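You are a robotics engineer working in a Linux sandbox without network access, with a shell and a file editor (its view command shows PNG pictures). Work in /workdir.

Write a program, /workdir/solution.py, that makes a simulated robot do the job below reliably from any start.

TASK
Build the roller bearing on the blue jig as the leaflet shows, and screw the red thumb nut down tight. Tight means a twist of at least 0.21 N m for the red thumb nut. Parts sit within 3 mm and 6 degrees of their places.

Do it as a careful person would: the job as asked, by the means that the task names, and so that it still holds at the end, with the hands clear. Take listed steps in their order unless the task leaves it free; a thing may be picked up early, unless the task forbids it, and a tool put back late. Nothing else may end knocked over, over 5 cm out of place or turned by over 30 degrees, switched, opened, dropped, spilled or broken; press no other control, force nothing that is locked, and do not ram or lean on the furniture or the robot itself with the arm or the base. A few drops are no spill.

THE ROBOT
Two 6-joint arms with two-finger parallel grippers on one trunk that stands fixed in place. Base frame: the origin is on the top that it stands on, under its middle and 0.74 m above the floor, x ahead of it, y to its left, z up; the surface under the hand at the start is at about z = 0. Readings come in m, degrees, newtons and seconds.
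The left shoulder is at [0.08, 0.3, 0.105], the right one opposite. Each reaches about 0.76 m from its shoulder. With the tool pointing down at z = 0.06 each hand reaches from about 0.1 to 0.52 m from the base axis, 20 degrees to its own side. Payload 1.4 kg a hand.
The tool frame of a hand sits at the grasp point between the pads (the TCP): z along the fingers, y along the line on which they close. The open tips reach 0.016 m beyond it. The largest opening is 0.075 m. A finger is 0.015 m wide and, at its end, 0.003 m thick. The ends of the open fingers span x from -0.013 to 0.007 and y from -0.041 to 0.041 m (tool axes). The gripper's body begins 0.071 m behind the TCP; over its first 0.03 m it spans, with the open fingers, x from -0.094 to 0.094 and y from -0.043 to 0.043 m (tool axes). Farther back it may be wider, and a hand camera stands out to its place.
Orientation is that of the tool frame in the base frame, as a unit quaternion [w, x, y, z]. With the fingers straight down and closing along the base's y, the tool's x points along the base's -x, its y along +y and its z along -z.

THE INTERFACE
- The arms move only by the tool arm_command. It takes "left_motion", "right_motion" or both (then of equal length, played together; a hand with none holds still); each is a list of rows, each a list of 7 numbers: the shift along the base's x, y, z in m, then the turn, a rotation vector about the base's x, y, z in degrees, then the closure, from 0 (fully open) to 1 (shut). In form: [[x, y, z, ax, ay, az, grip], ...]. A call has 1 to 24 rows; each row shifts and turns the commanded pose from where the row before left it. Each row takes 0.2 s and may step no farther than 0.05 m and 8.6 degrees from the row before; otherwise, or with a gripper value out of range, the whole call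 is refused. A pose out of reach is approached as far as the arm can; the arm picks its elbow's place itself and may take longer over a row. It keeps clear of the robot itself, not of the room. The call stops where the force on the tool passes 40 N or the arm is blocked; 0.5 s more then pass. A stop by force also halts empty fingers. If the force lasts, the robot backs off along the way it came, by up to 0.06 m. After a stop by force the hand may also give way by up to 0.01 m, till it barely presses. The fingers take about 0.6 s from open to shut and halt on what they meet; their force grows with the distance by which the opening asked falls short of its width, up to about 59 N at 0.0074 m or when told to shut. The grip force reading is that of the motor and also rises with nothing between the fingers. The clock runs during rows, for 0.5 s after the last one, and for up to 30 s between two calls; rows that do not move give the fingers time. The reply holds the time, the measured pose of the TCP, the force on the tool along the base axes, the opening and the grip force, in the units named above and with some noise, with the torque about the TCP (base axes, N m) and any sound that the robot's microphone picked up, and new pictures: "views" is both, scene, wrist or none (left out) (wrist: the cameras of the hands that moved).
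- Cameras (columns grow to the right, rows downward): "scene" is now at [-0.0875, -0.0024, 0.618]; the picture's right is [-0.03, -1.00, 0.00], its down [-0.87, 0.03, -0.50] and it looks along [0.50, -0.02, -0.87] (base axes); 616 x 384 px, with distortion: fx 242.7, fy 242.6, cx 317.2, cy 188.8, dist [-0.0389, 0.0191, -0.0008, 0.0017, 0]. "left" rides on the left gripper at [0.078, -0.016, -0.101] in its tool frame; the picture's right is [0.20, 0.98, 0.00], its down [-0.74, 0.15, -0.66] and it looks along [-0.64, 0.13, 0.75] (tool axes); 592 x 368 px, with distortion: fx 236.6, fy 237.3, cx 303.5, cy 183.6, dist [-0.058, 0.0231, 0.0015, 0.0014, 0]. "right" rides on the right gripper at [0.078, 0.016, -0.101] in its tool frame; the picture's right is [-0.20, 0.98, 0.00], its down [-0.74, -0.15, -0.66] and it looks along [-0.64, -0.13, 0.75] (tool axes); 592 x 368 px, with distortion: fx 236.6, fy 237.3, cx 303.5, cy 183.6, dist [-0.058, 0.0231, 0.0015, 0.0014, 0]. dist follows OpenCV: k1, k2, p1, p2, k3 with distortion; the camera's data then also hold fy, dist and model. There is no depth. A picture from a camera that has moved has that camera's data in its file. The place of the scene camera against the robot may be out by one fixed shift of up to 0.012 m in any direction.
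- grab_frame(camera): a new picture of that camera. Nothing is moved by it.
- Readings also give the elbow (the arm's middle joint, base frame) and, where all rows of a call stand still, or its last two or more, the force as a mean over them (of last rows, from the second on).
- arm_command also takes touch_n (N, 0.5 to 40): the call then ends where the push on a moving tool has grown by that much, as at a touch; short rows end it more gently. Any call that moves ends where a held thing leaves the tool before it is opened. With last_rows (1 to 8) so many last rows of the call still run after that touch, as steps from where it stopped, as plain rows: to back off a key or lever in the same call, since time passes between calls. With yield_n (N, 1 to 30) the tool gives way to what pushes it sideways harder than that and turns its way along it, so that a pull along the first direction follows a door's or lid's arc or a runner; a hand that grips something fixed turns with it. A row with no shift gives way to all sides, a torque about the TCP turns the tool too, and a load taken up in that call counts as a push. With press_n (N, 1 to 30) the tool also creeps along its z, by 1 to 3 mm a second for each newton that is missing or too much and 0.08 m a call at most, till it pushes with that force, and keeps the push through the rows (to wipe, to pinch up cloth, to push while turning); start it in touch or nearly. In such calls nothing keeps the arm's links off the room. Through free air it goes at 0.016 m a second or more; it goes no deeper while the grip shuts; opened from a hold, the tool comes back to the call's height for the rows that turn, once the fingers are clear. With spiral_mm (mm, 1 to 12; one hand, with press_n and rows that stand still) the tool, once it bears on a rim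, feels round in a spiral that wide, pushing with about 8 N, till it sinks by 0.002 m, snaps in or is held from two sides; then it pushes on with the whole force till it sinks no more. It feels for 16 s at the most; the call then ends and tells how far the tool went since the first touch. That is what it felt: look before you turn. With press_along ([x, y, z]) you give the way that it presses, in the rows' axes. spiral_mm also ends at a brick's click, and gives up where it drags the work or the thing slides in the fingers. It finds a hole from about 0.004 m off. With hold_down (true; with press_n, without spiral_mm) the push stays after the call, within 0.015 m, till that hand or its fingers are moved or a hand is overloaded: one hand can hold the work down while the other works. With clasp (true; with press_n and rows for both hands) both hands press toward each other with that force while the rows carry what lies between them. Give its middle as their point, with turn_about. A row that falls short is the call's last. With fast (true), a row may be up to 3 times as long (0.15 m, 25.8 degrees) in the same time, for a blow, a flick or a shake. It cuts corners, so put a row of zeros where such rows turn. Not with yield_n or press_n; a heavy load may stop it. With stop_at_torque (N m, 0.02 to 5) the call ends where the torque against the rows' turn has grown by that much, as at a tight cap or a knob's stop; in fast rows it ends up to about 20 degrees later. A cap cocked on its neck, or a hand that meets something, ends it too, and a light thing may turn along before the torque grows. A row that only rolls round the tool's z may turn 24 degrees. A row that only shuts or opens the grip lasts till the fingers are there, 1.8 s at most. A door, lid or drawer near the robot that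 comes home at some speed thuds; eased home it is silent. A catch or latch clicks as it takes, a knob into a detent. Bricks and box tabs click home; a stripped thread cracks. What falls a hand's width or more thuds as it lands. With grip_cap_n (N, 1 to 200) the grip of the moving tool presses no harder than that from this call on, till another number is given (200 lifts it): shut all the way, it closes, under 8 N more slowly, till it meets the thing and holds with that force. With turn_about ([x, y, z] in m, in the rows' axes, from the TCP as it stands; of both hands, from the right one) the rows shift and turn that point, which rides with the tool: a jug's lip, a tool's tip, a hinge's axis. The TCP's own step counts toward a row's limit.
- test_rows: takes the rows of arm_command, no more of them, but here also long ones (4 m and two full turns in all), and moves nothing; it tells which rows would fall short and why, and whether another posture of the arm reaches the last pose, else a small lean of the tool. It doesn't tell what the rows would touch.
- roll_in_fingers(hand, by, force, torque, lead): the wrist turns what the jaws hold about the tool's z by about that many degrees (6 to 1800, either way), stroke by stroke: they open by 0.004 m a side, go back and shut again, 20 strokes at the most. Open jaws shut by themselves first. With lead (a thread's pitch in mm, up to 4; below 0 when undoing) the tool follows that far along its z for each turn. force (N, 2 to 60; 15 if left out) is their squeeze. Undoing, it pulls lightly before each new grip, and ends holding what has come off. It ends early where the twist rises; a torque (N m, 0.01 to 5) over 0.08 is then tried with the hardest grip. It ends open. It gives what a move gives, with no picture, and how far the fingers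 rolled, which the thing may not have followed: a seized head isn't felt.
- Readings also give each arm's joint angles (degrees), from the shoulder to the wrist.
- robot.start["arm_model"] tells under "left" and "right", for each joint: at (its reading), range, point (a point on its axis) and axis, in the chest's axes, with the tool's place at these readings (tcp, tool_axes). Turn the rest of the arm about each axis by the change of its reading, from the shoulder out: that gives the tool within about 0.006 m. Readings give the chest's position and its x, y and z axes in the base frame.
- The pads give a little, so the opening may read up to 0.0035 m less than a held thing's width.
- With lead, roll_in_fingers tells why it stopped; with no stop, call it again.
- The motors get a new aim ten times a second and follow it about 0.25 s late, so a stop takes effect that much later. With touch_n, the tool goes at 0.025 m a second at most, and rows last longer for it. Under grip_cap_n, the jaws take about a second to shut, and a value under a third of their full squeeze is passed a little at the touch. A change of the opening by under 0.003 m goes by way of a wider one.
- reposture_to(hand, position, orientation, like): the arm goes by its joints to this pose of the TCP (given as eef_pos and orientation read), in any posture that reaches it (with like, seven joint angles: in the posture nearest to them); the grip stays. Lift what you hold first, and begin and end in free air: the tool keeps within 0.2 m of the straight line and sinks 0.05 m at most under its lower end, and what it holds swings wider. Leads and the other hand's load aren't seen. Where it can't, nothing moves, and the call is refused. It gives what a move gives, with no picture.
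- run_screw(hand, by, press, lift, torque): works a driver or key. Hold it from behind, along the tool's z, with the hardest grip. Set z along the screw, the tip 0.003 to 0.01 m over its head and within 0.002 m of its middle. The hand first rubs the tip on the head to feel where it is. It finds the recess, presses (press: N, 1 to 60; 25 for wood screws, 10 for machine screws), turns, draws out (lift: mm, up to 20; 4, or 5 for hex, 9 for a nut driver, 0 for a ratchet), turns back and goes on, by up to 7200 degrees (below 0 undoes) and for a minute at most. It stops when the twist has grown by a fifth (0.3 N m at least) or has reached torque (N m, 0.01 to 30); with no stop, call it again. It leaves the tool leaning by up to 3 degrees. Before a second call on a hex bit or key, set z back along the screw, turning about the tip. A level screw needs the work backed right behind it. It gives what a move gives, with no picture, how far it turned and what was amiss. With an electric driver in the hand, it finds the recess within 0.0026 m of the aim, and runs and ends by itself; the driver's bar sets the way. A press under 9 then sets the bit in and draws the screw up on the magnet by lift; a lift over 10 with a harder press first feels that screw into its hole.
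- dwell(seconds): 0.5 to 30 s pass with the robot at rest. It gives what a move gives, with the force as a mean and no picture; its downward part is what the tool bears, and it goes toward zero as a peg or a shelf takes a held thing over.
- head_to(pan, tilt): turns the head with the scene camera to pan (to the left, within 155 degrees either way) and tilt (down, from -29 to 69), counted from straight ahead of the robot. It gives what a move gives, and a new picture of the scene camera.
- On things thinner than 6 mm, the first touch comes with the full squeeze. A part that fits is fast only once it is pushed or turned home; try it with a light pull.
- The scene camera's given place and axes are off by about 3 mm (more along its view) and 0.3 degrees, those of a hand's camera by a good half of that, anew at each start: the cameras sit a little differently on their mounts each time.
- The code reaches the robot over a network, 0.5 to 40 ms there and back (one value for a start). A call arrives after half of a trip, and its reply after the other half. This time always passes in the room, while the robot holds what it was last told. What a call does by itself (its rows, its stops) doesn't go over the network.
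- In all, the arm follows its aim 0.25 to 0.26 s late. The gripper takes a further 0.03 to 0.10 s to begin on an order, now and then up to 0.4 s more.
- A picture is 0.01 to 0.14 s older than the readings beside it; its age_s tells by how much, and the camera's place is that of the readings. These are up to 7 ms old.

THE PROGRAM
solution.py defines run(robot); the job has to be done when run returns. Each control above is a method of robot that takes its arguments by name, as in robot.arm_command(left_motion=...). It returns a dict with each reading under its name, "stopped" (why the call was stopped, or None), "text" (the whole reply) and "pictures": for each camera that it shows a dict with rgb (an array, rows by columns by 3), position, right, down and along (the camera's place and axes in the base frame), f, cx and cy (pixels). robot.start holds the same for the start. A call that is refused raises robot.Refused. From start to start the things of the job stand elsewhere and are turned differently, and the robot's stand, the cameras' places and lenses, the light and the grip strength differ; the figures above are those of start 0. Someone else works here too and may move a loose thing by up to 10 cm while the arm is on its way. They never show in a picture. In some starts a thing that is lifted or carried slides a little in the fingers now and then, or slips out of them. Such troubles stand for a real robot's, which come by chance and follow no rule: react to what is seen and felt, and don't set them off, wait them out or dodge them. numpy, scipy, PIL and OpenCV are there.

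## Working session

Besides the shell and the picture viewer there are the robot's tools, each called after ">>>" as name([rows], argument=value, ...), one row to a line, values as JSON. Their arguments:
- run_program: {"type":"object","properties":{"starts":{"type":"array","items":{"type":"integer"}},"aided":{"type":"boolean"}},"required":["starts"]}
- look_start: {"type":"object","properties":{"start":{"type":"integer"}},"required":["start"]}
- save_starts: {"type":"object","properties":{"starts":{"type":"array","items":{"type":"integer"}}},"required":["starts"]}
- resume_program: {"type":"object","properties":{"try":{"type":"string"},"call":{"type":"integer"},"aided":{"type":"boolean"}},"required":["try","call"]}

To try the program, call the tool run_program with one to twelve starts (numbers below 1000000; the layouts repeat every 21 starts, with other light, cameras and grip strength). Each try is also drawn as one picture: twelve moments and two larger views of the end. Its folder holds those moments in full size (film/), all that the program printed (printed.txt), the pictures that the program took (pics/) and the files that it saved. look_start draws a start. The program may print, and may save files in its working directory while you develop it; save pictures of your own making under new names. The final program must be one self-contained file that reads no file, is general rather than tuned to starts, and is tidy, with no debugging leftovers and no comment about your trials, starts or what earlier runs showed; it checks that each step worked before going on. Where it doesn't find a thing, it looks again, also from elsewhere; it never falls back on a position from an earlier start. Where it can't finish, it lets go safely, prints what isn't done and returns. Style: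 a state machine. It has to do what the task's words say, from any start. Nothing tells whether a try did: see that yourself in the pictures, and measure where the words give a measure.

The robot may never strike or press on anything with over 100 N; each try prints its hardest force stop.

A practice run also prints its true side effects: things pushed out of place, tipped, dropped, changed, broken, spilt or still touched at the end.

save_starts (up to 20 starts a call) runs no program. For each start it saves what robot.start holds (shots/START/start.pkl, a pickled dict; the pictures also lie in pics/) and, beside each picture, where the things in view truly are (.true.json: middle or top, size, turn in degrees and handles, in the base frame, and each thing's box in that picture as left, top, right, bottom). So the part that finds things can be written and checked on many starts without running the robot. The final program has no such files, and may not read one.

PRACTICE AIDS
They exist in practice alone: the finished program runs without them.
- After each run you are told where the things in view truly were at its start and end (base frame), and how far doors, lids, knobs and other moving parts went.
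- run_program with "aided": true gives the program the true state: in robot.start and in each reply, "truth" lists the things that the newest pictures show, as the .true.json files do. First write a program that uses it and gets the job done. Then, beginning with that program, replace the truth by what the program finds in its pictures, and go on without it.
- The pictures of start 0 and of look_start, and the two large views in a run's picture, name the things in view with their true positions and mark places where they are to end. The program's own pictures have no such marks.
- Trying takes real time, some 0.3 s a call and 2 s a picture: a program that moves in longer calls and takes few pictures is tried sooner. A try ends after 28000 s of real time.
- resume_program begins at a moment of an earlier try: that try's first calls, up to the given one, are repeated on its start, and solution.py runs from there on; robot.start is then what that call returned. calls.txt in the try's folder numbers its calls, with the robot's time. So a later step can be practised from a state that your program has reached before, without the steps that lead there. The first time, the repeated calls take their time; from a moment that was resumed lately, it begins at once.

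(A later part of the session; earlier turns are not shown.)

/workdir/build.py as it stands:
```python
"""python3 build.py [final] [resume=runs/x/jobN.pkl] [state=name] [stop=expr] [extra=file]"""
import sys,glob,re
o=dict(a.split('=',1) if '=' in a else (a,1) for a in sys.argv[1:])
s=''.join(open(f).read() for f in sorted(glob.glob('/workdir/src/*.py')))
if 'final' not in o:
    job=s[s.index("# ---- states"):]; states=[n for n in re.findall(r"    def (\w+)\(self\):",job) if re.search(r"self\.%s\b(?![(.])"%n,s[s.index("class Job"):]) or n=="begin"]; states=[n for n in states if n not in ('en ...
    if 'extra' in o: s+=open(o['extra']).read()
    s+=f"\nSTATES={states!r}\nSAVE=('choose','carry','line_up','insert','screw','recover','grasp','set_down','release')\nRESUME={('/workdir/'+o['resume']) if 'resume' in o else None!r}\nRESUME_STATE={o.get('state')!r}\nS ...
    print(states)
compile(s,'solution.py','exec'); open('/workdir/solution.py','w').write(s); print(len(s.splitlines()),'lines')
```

```bash
cd /workdir && awk -F'[][]' '$2+0>=268 && $2+0<=330' runs/035_start116/trace.txt | grep -v "miss \[\|fit sight\|==\|look bias" | cut -c1-175 | awk '/arm_command/{c++; if(c>1 && prev ~ /arm_command/) {prev=$0; next}} {if(prev!="")print prev; prev=$0} END{print prev}' | head -70
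```

```text
[268  756.1]     arm_command left 10 p [356.9  60.6 113.3] w 19.2 F [0.7, -0.1, 0.5] T 0.0 4.2s
[268  756.1]       fit watch_built filled_cage sup 0.86 n 91 d [-0.09 -0.    0.07] [ 0.   -0.    0.02]
[268  756.1]       fit seated roller_shape sup 1.00 n 24 d [-0.01 -0.16  0.02] [-0. -0. -0.]
[268  756.1]    built [('inn', array([-0.47, -0.49]), 0.0), ('cag', array([ 1.23, -0.5 ]), 0.5)] jig [321.81  69.59   0.  ] 0.0
[268  756.1]    move ('left', 'outer ring', array([343.09, 429.66,   0.  ]), 'pitch 0', 'cost 0.00', 'q', array([14.66, 21.82, -2.76, 75.37,  0.37,  1.4 ]), 'direct', True) cp
[270  763.3]     arm_command left 8 p [357.1 377.1  34.2] w 26.4 F [0.9, 0.1, 0.5] T 0.02 2.3s
[270  763.3]       swung [-0.26  0.32  0.36] part-goal [ 1.27 -0.82 -1.63] q [14.19 24.36  6.72 63.45  0.29  1.41]
[275  768.8]     arm_command left 1 p [354.7 377.9  36.5] w 6.4 F [-1.2, 0.1, 0.9] T 0.0 2.3s
[275  768.8]       fit measure_held outer_ring_shape sup 0.65 n 59 d [2.85 0.21 2.07] [ 0.27 -0.07 -0.06]
[275  768.8]       fit measure_held outer_ring_shape sup 0.71 n 64 d [3.74 1.76 1.3 ] [ 0.07  0.18 -0.03]
[275  768.8]       fit measure_held outer_ring_shape sup 0.74 n 66 d [ 2.91 -0.87  0.16] [ 0.11  0.01 -0.02]
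[275  768.8]       fit measure_held outer_ring_shape sup 0.80 n 72 d [ 3.01 -0.32  5.63] [ 0.26 -0.04 -0.02]
[275  768.8]       fit measure_held outer_ring_shape sup 0.74 n 67 d [ 2.99 -0.14  8.37] [ 0.31  0.03 -0.02]
[275  768.8]       fit measure_held outer_ring_shape sup 0.11 n 10 d [3.56 3.04 3.19] [ 0.03  0.03 -0.03]
[275  768.8]       held True [-3.66 46.03 34.18] [  0.33  -0.09 -57.29] vs plan [-3.71 -1.23 -2.25]
[276  773.4]     arm_command left 17 p [288.5  48.1 128.2] w 6.4 F [-0.7, 2.8, -5.1] T -0.01 7.6s
[276  773.4]       fit measure_held outer_ring_shape sup 0.75 n 67 d [ 0.48 -1.1  -0.22] [-0.3  -0.22 -0.11]
[276  773.4]       fit measure_held outer_ring_shape sup 0.74 n 66 d [ 0.94 -1.01 -0.62] [-0.25 -0.43 -0.  ]
[276  773.4]       fit measure_held outer_ring_shape sup 0.74 n 64 d [-1.61 -2.4  -0.5 ] [-1.83  0.51 -0.02]
[276  773.4]       fit measure_held outer_ring_shape sup 0.63 n 57 d [ 2.84 -0.52  0.99] [ 0.15  0.03 -0.02]
[276  773.4]       fit measure_held outer_ring_shape sup 0.75 n 68 d [ 2.34 -0.54  4.03] [ 0.13 -1.05  0.01]
[276  773.4]       fit measure_held outer_ring_shape sup 0.77 n 70 d [3.3  0.04 5.83] [ 0.79 -1.38  0.01]
[276  773.4]       held True [-4.78 45.62 34.42] [  0.69  -0.04 -57.29] vs plan [-4.5  -1.61 -2.04]
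[276  773.4]       fit watch_built filled_cage sup 0.83 n 76 d [-0.05  0.07  0.06] [-0.   -0.02 -0.43]
[277  776.4]     arm_command left 9 p [294.5  54.2  85.3] w 6.4 F [0.3, 0.0, -3.9] T -0.02 4.7s
[277  776.4]       fit measure_held outer_ring_shape sup 0.87 n 78 d [-0.04  0.12 -0.22] [-0.03  0.16  0.01]
[277  776.4]       fit measure_held outer_ring_shape sup 0.84 n 75 d [-0.04  0.13 -0.25] [-0.02  0.19  0.  ]
[277  776.4]       fit measure_held outer_ring_shape sup 0.78 n 68 d [-2.06 -1.5  -0.2 ] [-1.84  0.67 -0.  ]
[277  776.4]       fit measure_held outer_ring_shape sup 0.89 n 81 d [1.61 0.83 1.13] [ 0.73 -0.55 -0.  ]
[277  776.4]       fit measure_held outer_ring_shape sup 0.40 n 36 d [-0.25  1.07  1.85] [0.95 2.38 0.  ]
[277  776.4]       fit measure_held outer_ring_shape sup 0.40 n 36 d [0.58 1.69 3.4 ] [1.59 2.3  0.  ]
[277  776.4]       held True [-4.67 45.67 34.65] [  0.6    0.09 -57.29] vs plan [-4.45 -1.47 -1.93]
[277  776.4]       fit watch_built filled_cage sup 0.65 n 31 d [ 0.37 -0.1   0.02] [-0.01  0.    0.05]
[277  776.4]       swung [ 1.12 -0.52 -0.44] part-goal [0.11 1.95 7.43] tilt [-0.61  0.51] q [-46.53  29.34 -12.55  77.41   0.41  -0.1 ]
[285  785.8]     arm_command left 1 p [294.4  51.4  84.9] w 6.4 F [0.7, -0.7, -4.9] T 0.0 2.2s
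[285  785.8]       fit measure_held outer_ring_shape sup 0.81 n 73 d [ 0.04  0.04 -0.1 ] [ 0.06 -0.02 -0.  ]
[285  785.8]       fit measure_held outer_ring_shape sup 0.81 n 72 d [ 0.19  0.07 -0.26] [ 0.12 -0.11  0.  ]
[285  785.8]       fit measure_held outer_ring_shape sup 0.82 n 72 d [-1.05 -0.38 -2.03] [-0.18  0.4  -0.  ]
[285  785.8]       fit measure_held outer_ring_shape sup 0.63 n 57 d [2.52 0.84 0.89] [ 0.77  0.25 -0.01]
[285  785.8]       fit measure_held outer_ring_shape sup 0.46 n 42 d [-0.32  1.32  1.86] [ 1.51  2.37 -0.03]
[285  785.8]       fit measure_held outer_ring_shape sup 0.42 n 39 d [0.78 1.83 3.57] [ 2.07  2.   -0.03]
[285  785.8]       held True [-4.67 45.72 34.75] [  0.57   0.03 -57.29] vs plan [-4.47 -1.46 -1.78]
[285  785.8]       fit watch_built filled_cage sup 0.68 n 32 d [-1.42  0.11 -0.04] [-0.    0.   -0.49]
[285  785.8]       swung [ 1.06  0.07 -0.02] part-goal [ 0.95 -1.01  6.37] tilt [-0.43  1.22] q [-46.58  29.3  -12.5   76.89  -0.2   -0.1 ]
[285  785.8]       swung [ 1.39 -0.   -0.02] part-goal [ 0.95 -1.01  8.37] tilt [-0.43  1.22] q [-46.58  29.3  -12.5   76.89  -0.2   -0.1 ]
[287  791.5]     arm_command left 8 p [294.3  52.5  87.7] w 6.4 F [1.2, -1.2, -3.3] T 0.06 5.3s
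[287  791.5]       fit measure_held outer_ring_shape sup 0.84 n 76 d [0.12 0.14 0.16] [ 0.28 -0.03 -0.  ]
[287  791.5]       fit measure_held outer_ring_shape sup 0.79 n 70 d [ 0.55  0.31 -0.24] [ 0.42 -0.22  0.  ]
[287  791.5]       fit measure_held outer_ring_shape sup 0.82 n 71 d [-1.61 -1.48  0.06] [-1.7   0.19 -0.02]
[287  791.5]       fit measure_held outer_ring_shape sup 0.60 n 55 d [2.28 1.   1.33] [1.25 0.42 0.  ]
[287  791.5]       fit measure_held outer_ring_shape sup 0.41 n 37 d [0.38 0.98 1.7 ] [ 1.12  2.04 -0.  ]
[287  791.5]       fit measure_held outer_ring_shape sup 0.40 n 37 d [1.01 1.63 3.41] [1.85 2.11 0.  ]
[287  791.5]       held True [-4.66 45.9  34.58] [  0.39  -0.18 -57.29] vs plan [-4.57 -1.41 -1.76]
[287  791.5]       fit watch_built filled_cage sup 0.71 n 37 d [ 0.24  0.11 -0.01] [-0.    0.01  0.39]
[287  791.5]       swung [ 1.56 -0.33 -0.57] part-goal [ 1.32  1.32 10.02] tilt [-1.05  0.44] q [-46.87  28.91 -12.58  77.23   0.52   0.36]
[296  802.0]     arm_command left 1 p [293.7  50.2  87.5] w 6.4 F [-0.3, -0.2, -4.6] T -0.02 2.2s
[296  802.0]       fit measure_held outer_ring_shape sup 0.83 n 74 d [-0.02 -0.07 -0.06] [-0.18  0.14 -0.01]
[296  802.0]       fit measure_held outer_ring_shape sup 0.82 n 73 d [ 0.   -0.05 -0.09] [-0.16  0.12 -0.  ]
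[296  802.0]       fit measure_held outer_ring_shape sup 0.76 n 67 d [-1.38 -1.74 -0.09] [-2.25 -0.02 -0.01]
[296  802.0]       fit measure_held outer_ring_shape sup 0.63 n 57 d [2.16 0.72 1.16] [ 0.68  0.49 -0.01]
[296  802.0]       fit measure_held outer_ring_shape sup 0.44 n 40 d [-0.02  1.02  1.64] [ 1.08  2.29 -0.04]
[296  802.0]       fit measure_held outer_ring_shape sup 0.42 n 39 d [0.8  1.76 2.99] [ 1.97  2.34 -0.04]
[296  802.0]       held True [-4.7  45.84 34.65] [  0.42   0.04 -57.29] vs plan [-4.59 -1.34 -1.88]
[296  802.0]       fit watch_built filled_cage sup 0.60 n 31 d [0.07 0.09 0.03] [-0.01 -0.    0.21]
[296  802.0]       swung [1.57 0.11 0.25] part-goal [ 0.72 -2.13  9.21] tilt [-0.66  1.38] q [-46.84  28.92 -12.62  76.97  -0.2    0.31]
[304  811.6]     arm_command left 3 p [293.5  51.7  87.9] w 6.4 F [-0.6, 0.7, -5.1] T -0.01 1.6s
[304  811.6]       swung [ 1.92 -0.24 -0.07] part-goal [ 0.62 -0.45 11.75] tilt [-0.76  0.9 ] q [-46.89  28.93 -12.67  77.31   0.2    0.29]
[306  816.8]     arm_command left 8 p [293.9  52.3  86. ] w 6.4 F [1.1, -0.4, -3.8] T -0.01 5.0s
[306  816.8]       fit measure_held outer_ring_shape sup 0.80 n 71 d [0.09 0.08 0.19] [ 0.17 -0.16  0.  ]
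[306  816.8]       fit measure_held outer_ring_shape sup 0.82 n 73 d [-0.16 -0.04  0.45] [ 0.11 -0.11  0.  ]
```

```bash
cd /workdir && ls && wc -l src/*.py && python3 build.py && wc -l solution.py && ls runs | tail -20
```

```text
bak
build.py
callno.py
dev.py
ed.py
exp
mont.py
pics
runs
shots
solution.py
src
start0
sum.py
tr.sh
v
   202 src/a_kin.py
    76 src/b_view.py
   170 src/c_fit.py
   215 src/d_shapes.py
   107 src/e_survey.py
    43 src/f_body.py
   130 src/g_space.py
   148 src/h_arm.py
   144 src/i_calib.py
   128 src/j_parts.py
   160 src/k_hand.py
   179 src/l_bench.py
   281 src/m_plan.py
   441 src/n_job.py
  2424 total
['begin', 'survey', 'search', 'choose', 'approach', 'grasp', 'set_down', 'carry', 'line_up', 'insert', 'screw', 'regrip', 'release', 'inspect', 'press', 'recover', 'finish', 'give_up']
2533 lines
2533 solution.py
028_start109
029_start105
030_start107
030_start108
031_start3
032_start126
032_start129
033_start3
034_start110
034_start111
034_start112
034_start115
035_start112
035_start116
035_start117
035_start118
035_start119
035_start129
036_start112
036_start3
```

```bash
cd /workdir && cat src/n_job.py
```

```text
# --------------------------------------------------------------------------
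# The job
# --------------------------------------------------------------------------

HOVER = 7 * MM
FLEX = 0.15   # of how far a hand stays short of its aim, the share that the motors do not show
SURVEY_PANS = (0, 45, -45)
NOWHERE = Pose((10.0, 0.0, 0.0))
SNUG, TIGHT = 0.25, 0.45   # N m as read, the wrist's friction included
NUT_GRIP_LEVEL, NUT_TURN_LEVEL = NUT.seat + 3 * MM, NUT.seat - 1 * MM
FREE_TURNS = 4   # the nut needs more than that to get from the stud's tip to the disc
MOST_SETBACKS, MOST_MOVES, MOST_SEARCHES, MOST_TRIES, MOST_TURNS = 10, 30, 2, 5, 12


class Aim:
    """Where to aim a held part, given that it may be off from where it seems, most of all along the line of sight."""

    def __init__(self, sight):
        draws = np.random.default_rng(0).standard_t(3, (2000, 4))
        self.errors = (0.45 * draws[:, :3] + 1.1 * draws[:, 3:] * sight) * MM
        self.weights, self.shift, self.tries = np.ones(len(draws)), np.zeros(3), 0

    def chances(self, shifts):
        """For each shift and each error, whether the part goes in."""
        return ramp(np.linalg.norm((shifts[:, None] + self.errors)[..., :2], axis=2), 1.4 * MM, 0.8 * MM)

    def landed(self, offset, rim):
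        """Aim anew, as the part landed at offset from its entry; rim gives the height of what lies around that."""
        places = offset + self.errors
        self.weights *= 1 - 0.95 * self.chances(offset[None])[0]
        if rim:
            self.weights /= 1 + ((places[:, 2] - rim(places)) / (0.7 * MM)) ** 2
        shifts = grid_shifts(4 * MM, 0.3 * MM)
        self.shift, self.tries = shifts[np.argmax(self.chances(shifts) @ self.weights)], self.tries + 1


class Step:
    """What has been tried for the part that comes next."""

    def __init__(self):
        self.setbacks = self.moves = self.searches = 0
        self.failed, self.outlooks = [], []
        self.turned, self.stroke, self.grip = 0.0, None, None

    def shuns(self, part):
        return sum(flat_distance(part.pose.p, place) < 0.01 for place in self.failed) > 1


class Job:
    """The state machine: each state is a method that returns the next one."""

    def __init__(self, robot):
        self.robot = robot
        self.hands = [Hand(robot, name) for name in SIDE]
        self.hand = self.bench = self.planner = self.move = self.stand = self.aim = None
        self.calibrated, self.step = [], Step()

    def run(self, state):
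        while state:
            try:
                state = state()
            except (Setback, self.robot.Refused) as setback:
                print("Setback:", setback)
                self.step.setbacks += 1
                if state in (self.approach, self.grasp):
                    self.planner.mishaps.append(self.move)
                state = self.recover if self.step.setbacks <= MOST_SETBACKS else self.give_up

    # ---- looking and travelling ------------------------------------------

    def scene(self, reply):
        view = View(reply["pictures"]["scene"])
        colour = view.bench_colour()
        view.balance(BENCH_GREEN if colour is None else colour)
        hide_stand(view)
        for hand in self.hands:
            hide_arm(view, hand.name, hand.arm.q, hand.arm.opening)
        return view

    def look(self):
        """The working hand's last picture, with its camera's pose checked against the jig."""
        hand = self.hand
        if hand.part and not hand.grips(hand.part.kind):
            raise Setback(f"the {hand.part.kind.name} slipped out")
        view, state = hand.view(), hand.arm.state
        covers = [(hand.eye.tool(*state) @ hand.held, hand.part.kind.tube)] if hand.part else []
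        self.bench.sight(hand.eye, state, view, covers)
        hand.bias = view.pose @ hand.eye.camera(state).inv()
        return view

    def way(self, hand, start, goal, opening=None, margin=0.012):
        """Legs from one posture to another, above the parts."""
        points = np.vstack([hand.points(), hand.points(opening)])
        way = find_way(self.planner.space(hand), hand.eye, start, goal, points, margin)
        if way is None:
            raise Setback(f"no free way for the {hand.name} arm")
        return [(q, BRISK) for q in way]

    def travel(self, hand, goal, opening=None, settle=2, margin=0.012):
        """Go to a posture, and take a picture there unless the arm is not to settle."""
        hand.bias = Pose()
        hand.arm.follow(self.way(hand, hand.arm.links, goal, opening, margin), opening, settle, look=settle > 0)

    def park(self, hand):
        if np.abs(hand.arm.q - park_posture(hand.name)).max() > 5 * DEG:
            self.travel(hand, park_posture(hand.name), FULL_OPENING, settle=0)

    def use(self, hand):
        """Make hand the working one; at its first use its arm is calibrated."""
        self.park(self.planner.other(hand))
        self.hand = hand
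        if hand not in self.calibrated:
            shots = []
            for q in self.planner.sighting_postures(hand, 6):
                self.travel(hand, q, FULL_OPENING, settle=3, margin=0.025)
                hand.check_mount()
                shots.append((hand.arm.state, hand.view()))
            if not self.bench.calibrate(hand.eye, shots):
                raise Setback(f"the {hand.name} camera did not find the jig")
            self.calibrated.append(hand)
        return hand

    # ---- handling ----------------------------------------------------------

    def lift_to(self, stand):
        """Legs that lift the held part from where it is and take it above a stand."""
        hand = self.hand
        over_jig = flat_distance(hand.part_pose.p, self.bench.jig.p) < OUTER.radius
        legs = hand.lift((OVER_STUD if over_jig else CARRY_LEVEL) - hand.part_pose.p[2])
        hand.bias = Pose()
        return legs + self.way(hand, legs[-1][0], stand.above)

    def let_go(self, level, opening, look=False):
        """Open the fingers and lift their tips to a level."""
        hand = self.hand
        hand.hold(None, None)
        hand.arm.follow(hand.lift(level - hand.tip_level), min(opening, FULL_OPENING), 1 + look, look, open_first=True)

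    def put_down_here(self):
        hand = self.hand
        if hand.part:
            hand.arm.follow(hand.shaft(hand.tool, [0.0, -hand.part_pose.p[2]], SLOW), settle=2)

    def entry(self):
        """The pose at which the held part enters its place."""
        return Pose(self.bench.entry(self.hand.part.kind) + self.aim.shift, self.stand.pose.R)

    def hover(self, legs, level):
        """After legs, come from a level to just above the entry, from where the shoulder alone gets there."""
        hand, entry = self.hand, self.entry()
        tool = entry @ hand.held.inv()
        down = hand.shaft(tool, [level - entry.p[2], HOVER + 6 * MM, 0.0])
        posture = down.pop()[0]
        posture[1] += HOVER / joint_twists(hand.name, posture, entry.p)[2, 1]
        hand.arm.learn(*hand.arm.follow(legs + down + [(posture, GENTLE)], settle=3, look=True))

    def watch(self):
        """Measure the part in the fingers and those on the jig in the last picture."""
        hand, kind = self.hand, self.hand.part.kind
        view = self.look()
        if not hand.measure_held(view) and self.step.setbacks < 4:
            raise Setback(f"the {kind.name} has shifted in the fingers")
        self.bench.watch_built(view, [(hand.part_pose, kind.tube)])

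    def around_nut(self, yaws, level):
        """Legs that turn the hand about the stud."""
        tools = [Pose(self.bench.jig.p + UP * level, rot_z(yaw)) @ self.step.grip for yaw in yaws]
        return [(q, BRISK) for q in map(self.hand.posture, tools) if q is not None]

    def nut_yaws(self):
        """The yaws of the stroke that lie behind the hand and those that lie ahead of it."""
        stroke = self.step.stroke
        now = (self.hand.tool @ self.step.grip.inv()).yaw
        at = int(np.argmin(np.abs(wrap(np.array(stroke) - now))))
        return stroke[at::-1], stroke[at + 1:]

    def built_in(self, pose):
        self.bench.built.append(Part(self.bench.next_kind, pose))
        self.step = Step()
        return self.choose

    # ---- states ----------------------------------------------------------

    def begin(self):
        """Find the jig, the tray and the leaflet."""
        view = self.scene(self.robot.start)
        jig = find_jig(view)
        for pan in SURVEY_PANS:
            if jig is None:
                view = self.scene(self.robot.head_to(pan=pan / 2, tilt=52))
                jig = find_jig(view)
        if jig is None:
            print("Not done: nothing is built, as the blue jig was not found.")
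            return None
        self.bench = Bench(jig, find_tray(view), find_leaflet(view, jig) or NOWHERE, [hand.eye for hand in self.hands])
        self.planner = Planner(self.bench, self.hands)
        for hand in self.hands:
            hand.check_mount()
        return self.survey

    def survey(self):
        """Find the loose parts with the head camera, the arms out of its way."""
        bench = self.bench
        for hand in self.hands:
            self.park(hand)
        views = [self.scene(self.robot.head_to(pan=pan, tilt=62)) for pan in SURVEY_PANS]
        if not self.calibrated:
            bench.leaflet = find_leaflet(views[0], bench.jig) or bench.leaflet
            bench.sight(bench.head, views[0].told, views[0], rough=True)
            self.use(self.planner.builder)
            bench.leaflet = upright(bench.leaflet.shifted(bench.head.x[:3]))
        bench.loose = []
        for view in views:
            bench.sight(bench.head, view.told, view)
            bench.add(find_parts(view, bench.wanted(), (0.42, 0.0), (0.52, 0.8), bench.ground))
        return self.choose

    def search(self):
        """Look for the next part: with the head camera, then from close by, outward from where a part went missing."""
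        step = self.step
        if not step.outlooks:
            step.searches += 1
            step.failed, step.outlooks = [], self.planner.outlooks(self.bench.last_loss)
            return self.survey if step.searches <= MOST_SEARCHES else self.give_up
        hand, posture, place = step.outlooks.pop(0)
        self.travel(self.use(hand), posture, FULL_OPENING, margin=0.02)
        self.bench.refresh(self.look(), place, 0.16)
        return self.choose

    def choose(self):
        step = self.step
        if self.bench.next_kind is None:
            return self.finish
        self.move = self.planner.next_move(self.hand, [part for part in self.bench.loose if not step.shuns(part)])
        if self.move is None:
            return self.search
        step.moves += 1
        return self.approach if step.moves <= MOST_MOVES else self.give_up

    def approach(self):
        """Go above the part, and see whether it is still there."""
        move, hand = self.move, self.use(self.move.hand)
        part, kind, expected = move.part, move.part.kind, move.part.pose.p
        self.travel(hand, move.pick.above, kind.widths[0])
        if part not in self.bench.refresh(self.look(), expected):
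            self.step.failed.append(expected)
            self.bench.forget(part)
            return self.choose
        move.pick = part.kind is kind and self.planner.taking(hand, part, part.pose, move.grip, move.pick.pose)
        return self.grasp if move.pick and flat_distance(expected, part.pose.p) < 0.015 else self.choose

    def grasp(self):
        move, hand = self.move, self.hand
        part, kind, tool = move.part, move.part.kind, move.pick.pose @ move.grip
        hand.arm.learn(*hand.arm.follow(hand.shaft(tool, [CARRY_LEVEL, 8 * MM, 0.0]), settle=2))
        hand.trim(hand.tool.to_world(PAD), tool.to_world(PAD), np.array([0.9, 1.3, 1.3]) * MM)
        self.step.failed.append(part.pose.p)
        if (hand.tool.p - tool.p)[2] > 4.5 * MM:
            raise Setback(f"the fingers did not get down beside the {kind.name}")
        hand.arm.set_opening(0.0, look=True)
        if not hand.grips(kind):
            raise Setback(f"the fingers missed the {kind.name}")
        self.step.failed.pop()
        self.bench.forget(part)
        view, across = self.look(), hand.tool.R[:, 1]
        hand.hold(part, hand.tool.inv() @ move.pick.pose.shifted(across * ((hand.tool.p - tool.p) @ across)))
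        hand.measure_held(view, standing=True)
        return self.carry if move.direct else self.set_down

    def set_down(self):
        """Leave the held part on a free place of the bench."""
        hand, part = self.hand, self.hand.part
        stand = self.planner.leaving(hand, part, hand.held.inv()) or self.planner.leaving(hand, part, self.move.grip)
        if stand is None:
            raise Setback(f"no place to leave the {part.kind.name}")
        hand.arm.follow(self.lift_to(stand), settle=2, look=True)
        self.bench.refresh(self.look(), stand.pose.p)
        if self.planner.free_room(part, stand.pose.p) < 8 * MM:
            raise Setback(f"the place for the {part.kind.name} is taken")
        tool = stand.pose @ hand.held.inv()
        hand.arm.follow(hand.shaft(tool, [CARRY_LEVEL, 6 * MM]) + hand.shaft(tool, [6 * MM, -2 * MM], SLOW), settle=2)
        part.pose, part.brought = upright(hand.part_pose @ Pose(UP * part.kind.height / 2)), True
        part.kind = ROLLER if abs(stand.pose.R[2, 0]) > 0.5 else part.kind
        self.let_go(CARRY_LEVEL + part.kind.pinch[2], hand.arm.opening + 2 * LET_GO)
        self.bench.loose.append(part)
        return self.choose

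    def carry(self):
        hand, kind = self.hand, self.hand.part.kind
        self.stand = self.planner.entering(hand, kind, hand.held.inv()) or self.planner.entering(hand, kind, self.move.grip)
        if self.stand is None:
            raise Setback(f"the {kind.name} cannot be built in as it is held")
        self.aim = Aim(self.stand.pose.R @ unit(hand.held.to_local(hand.eye.mount.p) - UP * kind.height / 2))
        legs = self.lift_to(self.stand)
        if kind is ROLLER:
            self.hover(legs + legs[-1:], OVER_STUD)
        else:
            hand.arm.follow(legs, settle=2, look=True)
            self.watch()
            self.hover([], hand.part_pose.p[2])
        return self.line_up

    def line_up(self):
        """Bring the part, as the camera shows it, level and straight above its entry."""
        hand = self.hand
        for _ in range(3):
            self.watch()
            pose, goal = hand.part_pose, self.entry().p
            if pose.R[2, 2] < np.cos(3 * DEG) or pose.p[2] < goal[2] + 2 * MM:
                self.hover([], pose.p[2])
            elif hand.trim(pose.p, goal, np.array([np.inf, 0.35, 0.3]) * MM) > 2.5 * MM:
                hand.arm.send([hand.arm.aim], look=True)
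            else:
                break
        return self.insert

    def insert(self):
        """Lower the part gently; if it lands on a rim, lift it and line it up again."""
        hand, kind = self.hand, self.hand.part.kind
        entry = self.entry()
        tool = Pose(entry.p, hand.part_pose.R) @ hand.held.inv()
        depth = kind.entry - kind.release + (2 * MM if kind.release == kind.seat else 0)
        start = hand.arm.links + hand.swung(hand.part_pose.p, entry.p - UP * 2 * MM) * [0, 1, 0, 0, 0, 0]
        first = min(depth, 12 * MM)
        hand.arm.follow([(start, SLOW)] + hand.shaft(tool, [-2 * MM, -first], SLOW), settle=2)
        offset = hand.part_pose.p - self.bench.entry(kind)
        if offset[2] > min(5 * MM - first, -3.2 * MM):
            self.aim.landed(offset + UP * FLEX * (offset[2] + first), self.bench.pocket_rim if kind is ROLLER else None)
            if self.aim.tries == MOST_TRIES:
                raise Setback(f"the {kind.name} did not go in")
            self.hover([], hand.part_pose.p[2])
            return self.line_up
        if depth > first:
            hand.arm.follow(hand.shaft(tool, [-first, -depth], 2 * SLOW), settle=2)
        if kind is not NUT:
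            return self.release
        self.step.stroke, self.step.grip = self.planner.stroke(hand, self.move.grip), hand.held.inv()
        hand.hold(None, None)
        return self.screw

    def screw(self):
        """Turn the nut clockwise for one stroke, in shorter steps once it begins to bind."""
        arm, yaws, twists = self.hand.arm, self.nut_yaws()[1], [0.0]
        while yaws:
            count = 1 if twists[-1] > SNUG else 3 if self.step.turned > FREE_TURNS * 2 * np.pi else 16
            legs, yaws = self.around_nut(yaws[:count], NUT_TURN_LEVEL), yaws[count:]
            if legs:
                arm.follow(legs)
                twists.append(arm.reply[arm.name + "_ft_torque"][2])
                self.step.turned += len(legs) * STROKE_STEP
            if min(twists[-2:]) > TIGHT:
                return self.release
        return self.regrip if self.step.turned < MOST_TURNS * 2 * np.pi else self.give_up

    def regrip(self):
        """Turn the open fingers back, and take the nut again."""
        hand, step = self.hand, self.step
        step.grip = self.move.grip
        hand.arm.follow(self.around_nut(self.nut_yaws()[0], NUT_GRIP_LEVEL), NUT.widths[0], settle=2, open_first=True)
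        hand.arm.set_opening(0.0)
        if not hand.grips(NUT):
            step.stroke = None
            raise Setback("the thumb nut is not on the stud")
        return self.screw

    def release(self):
        self.let_go(OVER_STUD, self.hand.arm.opening + LET_GO * (3 if self.step.stroke else 1), look=True)
        return self.inspect

    def inspect(self):
        """See whether the part that left the fingers over the jig sits in its place."""
        view = self.look()
        self.bench.watch_built(view, [])
        pose = self.bench.seated(view, self.bench.next_kind)
        if pose:
            return self.built_in(pose)
        self.bench.refresh(view, self.bench.jig.p, 0.2)
        return self.press

    def press(self):
        """Push the part home with the shut fingertips; where they stop tells whether it is there."""
        hand, kind = self.hand, self.bench.next_kind
        seat = self.bench.seat(kind)
        top, proud = kind.seat + kind.height, np.inf
        for turn in (15, 195, 105, 285) if kind.face[0] else (0, 0):
            point = seat + heading(turn * DEG) * (kind.radius - 2.5 * MM) * (kind.face[0] > 0) + UP * kind.height
            stand, grip = self.planner.touching(hand, self.bench.jig.to_world(point))
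            self.travel(hand, stand.above, 0.0)
            self.look()
            tool = stand.pose @ grip
            hand.arm.follow(hand.shaft(tool, [hand.tip_level - top, 0.015]) + hand.shaft(tool, [0.015, -0.014], SLOW), settle=2)
            before, proud = proud, hand.tip_level - top
            hand.arm.follow(hand.lift(max(OVER_STUD, top + 0.015) - hand.tip_level))
            if proud < -2.5 * MM:
                self.step.stroke = None
                return self.choose
            if max(proud, before if kind.face[0] else 0.0) < 2.5 * MM:
                return self.built_in(Pose(seat))
        raise Setback(f"the {kind.name} stands proud of its place")

    def recover(self):
        """Get clear of the work; a part that is still held is put down, to be taken anew."""
        hand = self.hand
        if hand is None:
            return self.survey
        if hand.part and hand.grips(hand.part.kind):
            return self.set_down
        if self.step.stroke and hand.tip_level < STUD[3]:
            return self.regrip
        lost, over_jig = hand.part, flat_distance(hand.tool.to_world(PAD), self.bench.jig.p) < OUTER.radius + 0.02
        self.bench.last_loss = hand.tool.p if lost else self.bench.last_loss
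        opening = self.move.part.kind.widths[0] if self.move and not over_jig else hand.arm.opening + LET_GO
        self.let_go(OVER_STUD, opening, look=True)
        if lost and over_jig:
            return self.inspect
        self.bench.refresh(self.look(), hand.tool.p, 0.2)
        return self.choose

    def finish(self):
        for hand in self.hands:
            self.park(hand)
        print("The bearing is built and the thumb nut is tight.")

    def give_up(self):
        """Put down what is held, get the hands clear, and tell what is left to do."""
        hand = self.hand
        ways_out = [self.set_down] if hand and hand.part and hand.grips(hand.part.kind) else []
        ways_out += [self.put_down_here, lambda: self.let_go(OVER_STUD, hand.arm.opening + 2 * LET_GO)] if hand else []
        for action in ways_out + [lambda each=each: self.park(each) for each in self.hands]:
            try:
                action()
            except (Setback, self.robot.Refused) as setback:
                print("Setback:", setback)
        print("Not done:", ", ".join(kind.name for kind in STEPS[len(self.bench.built):]))


def run(robot):
    job = Job(robot)
    job.run(job.begin)
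```

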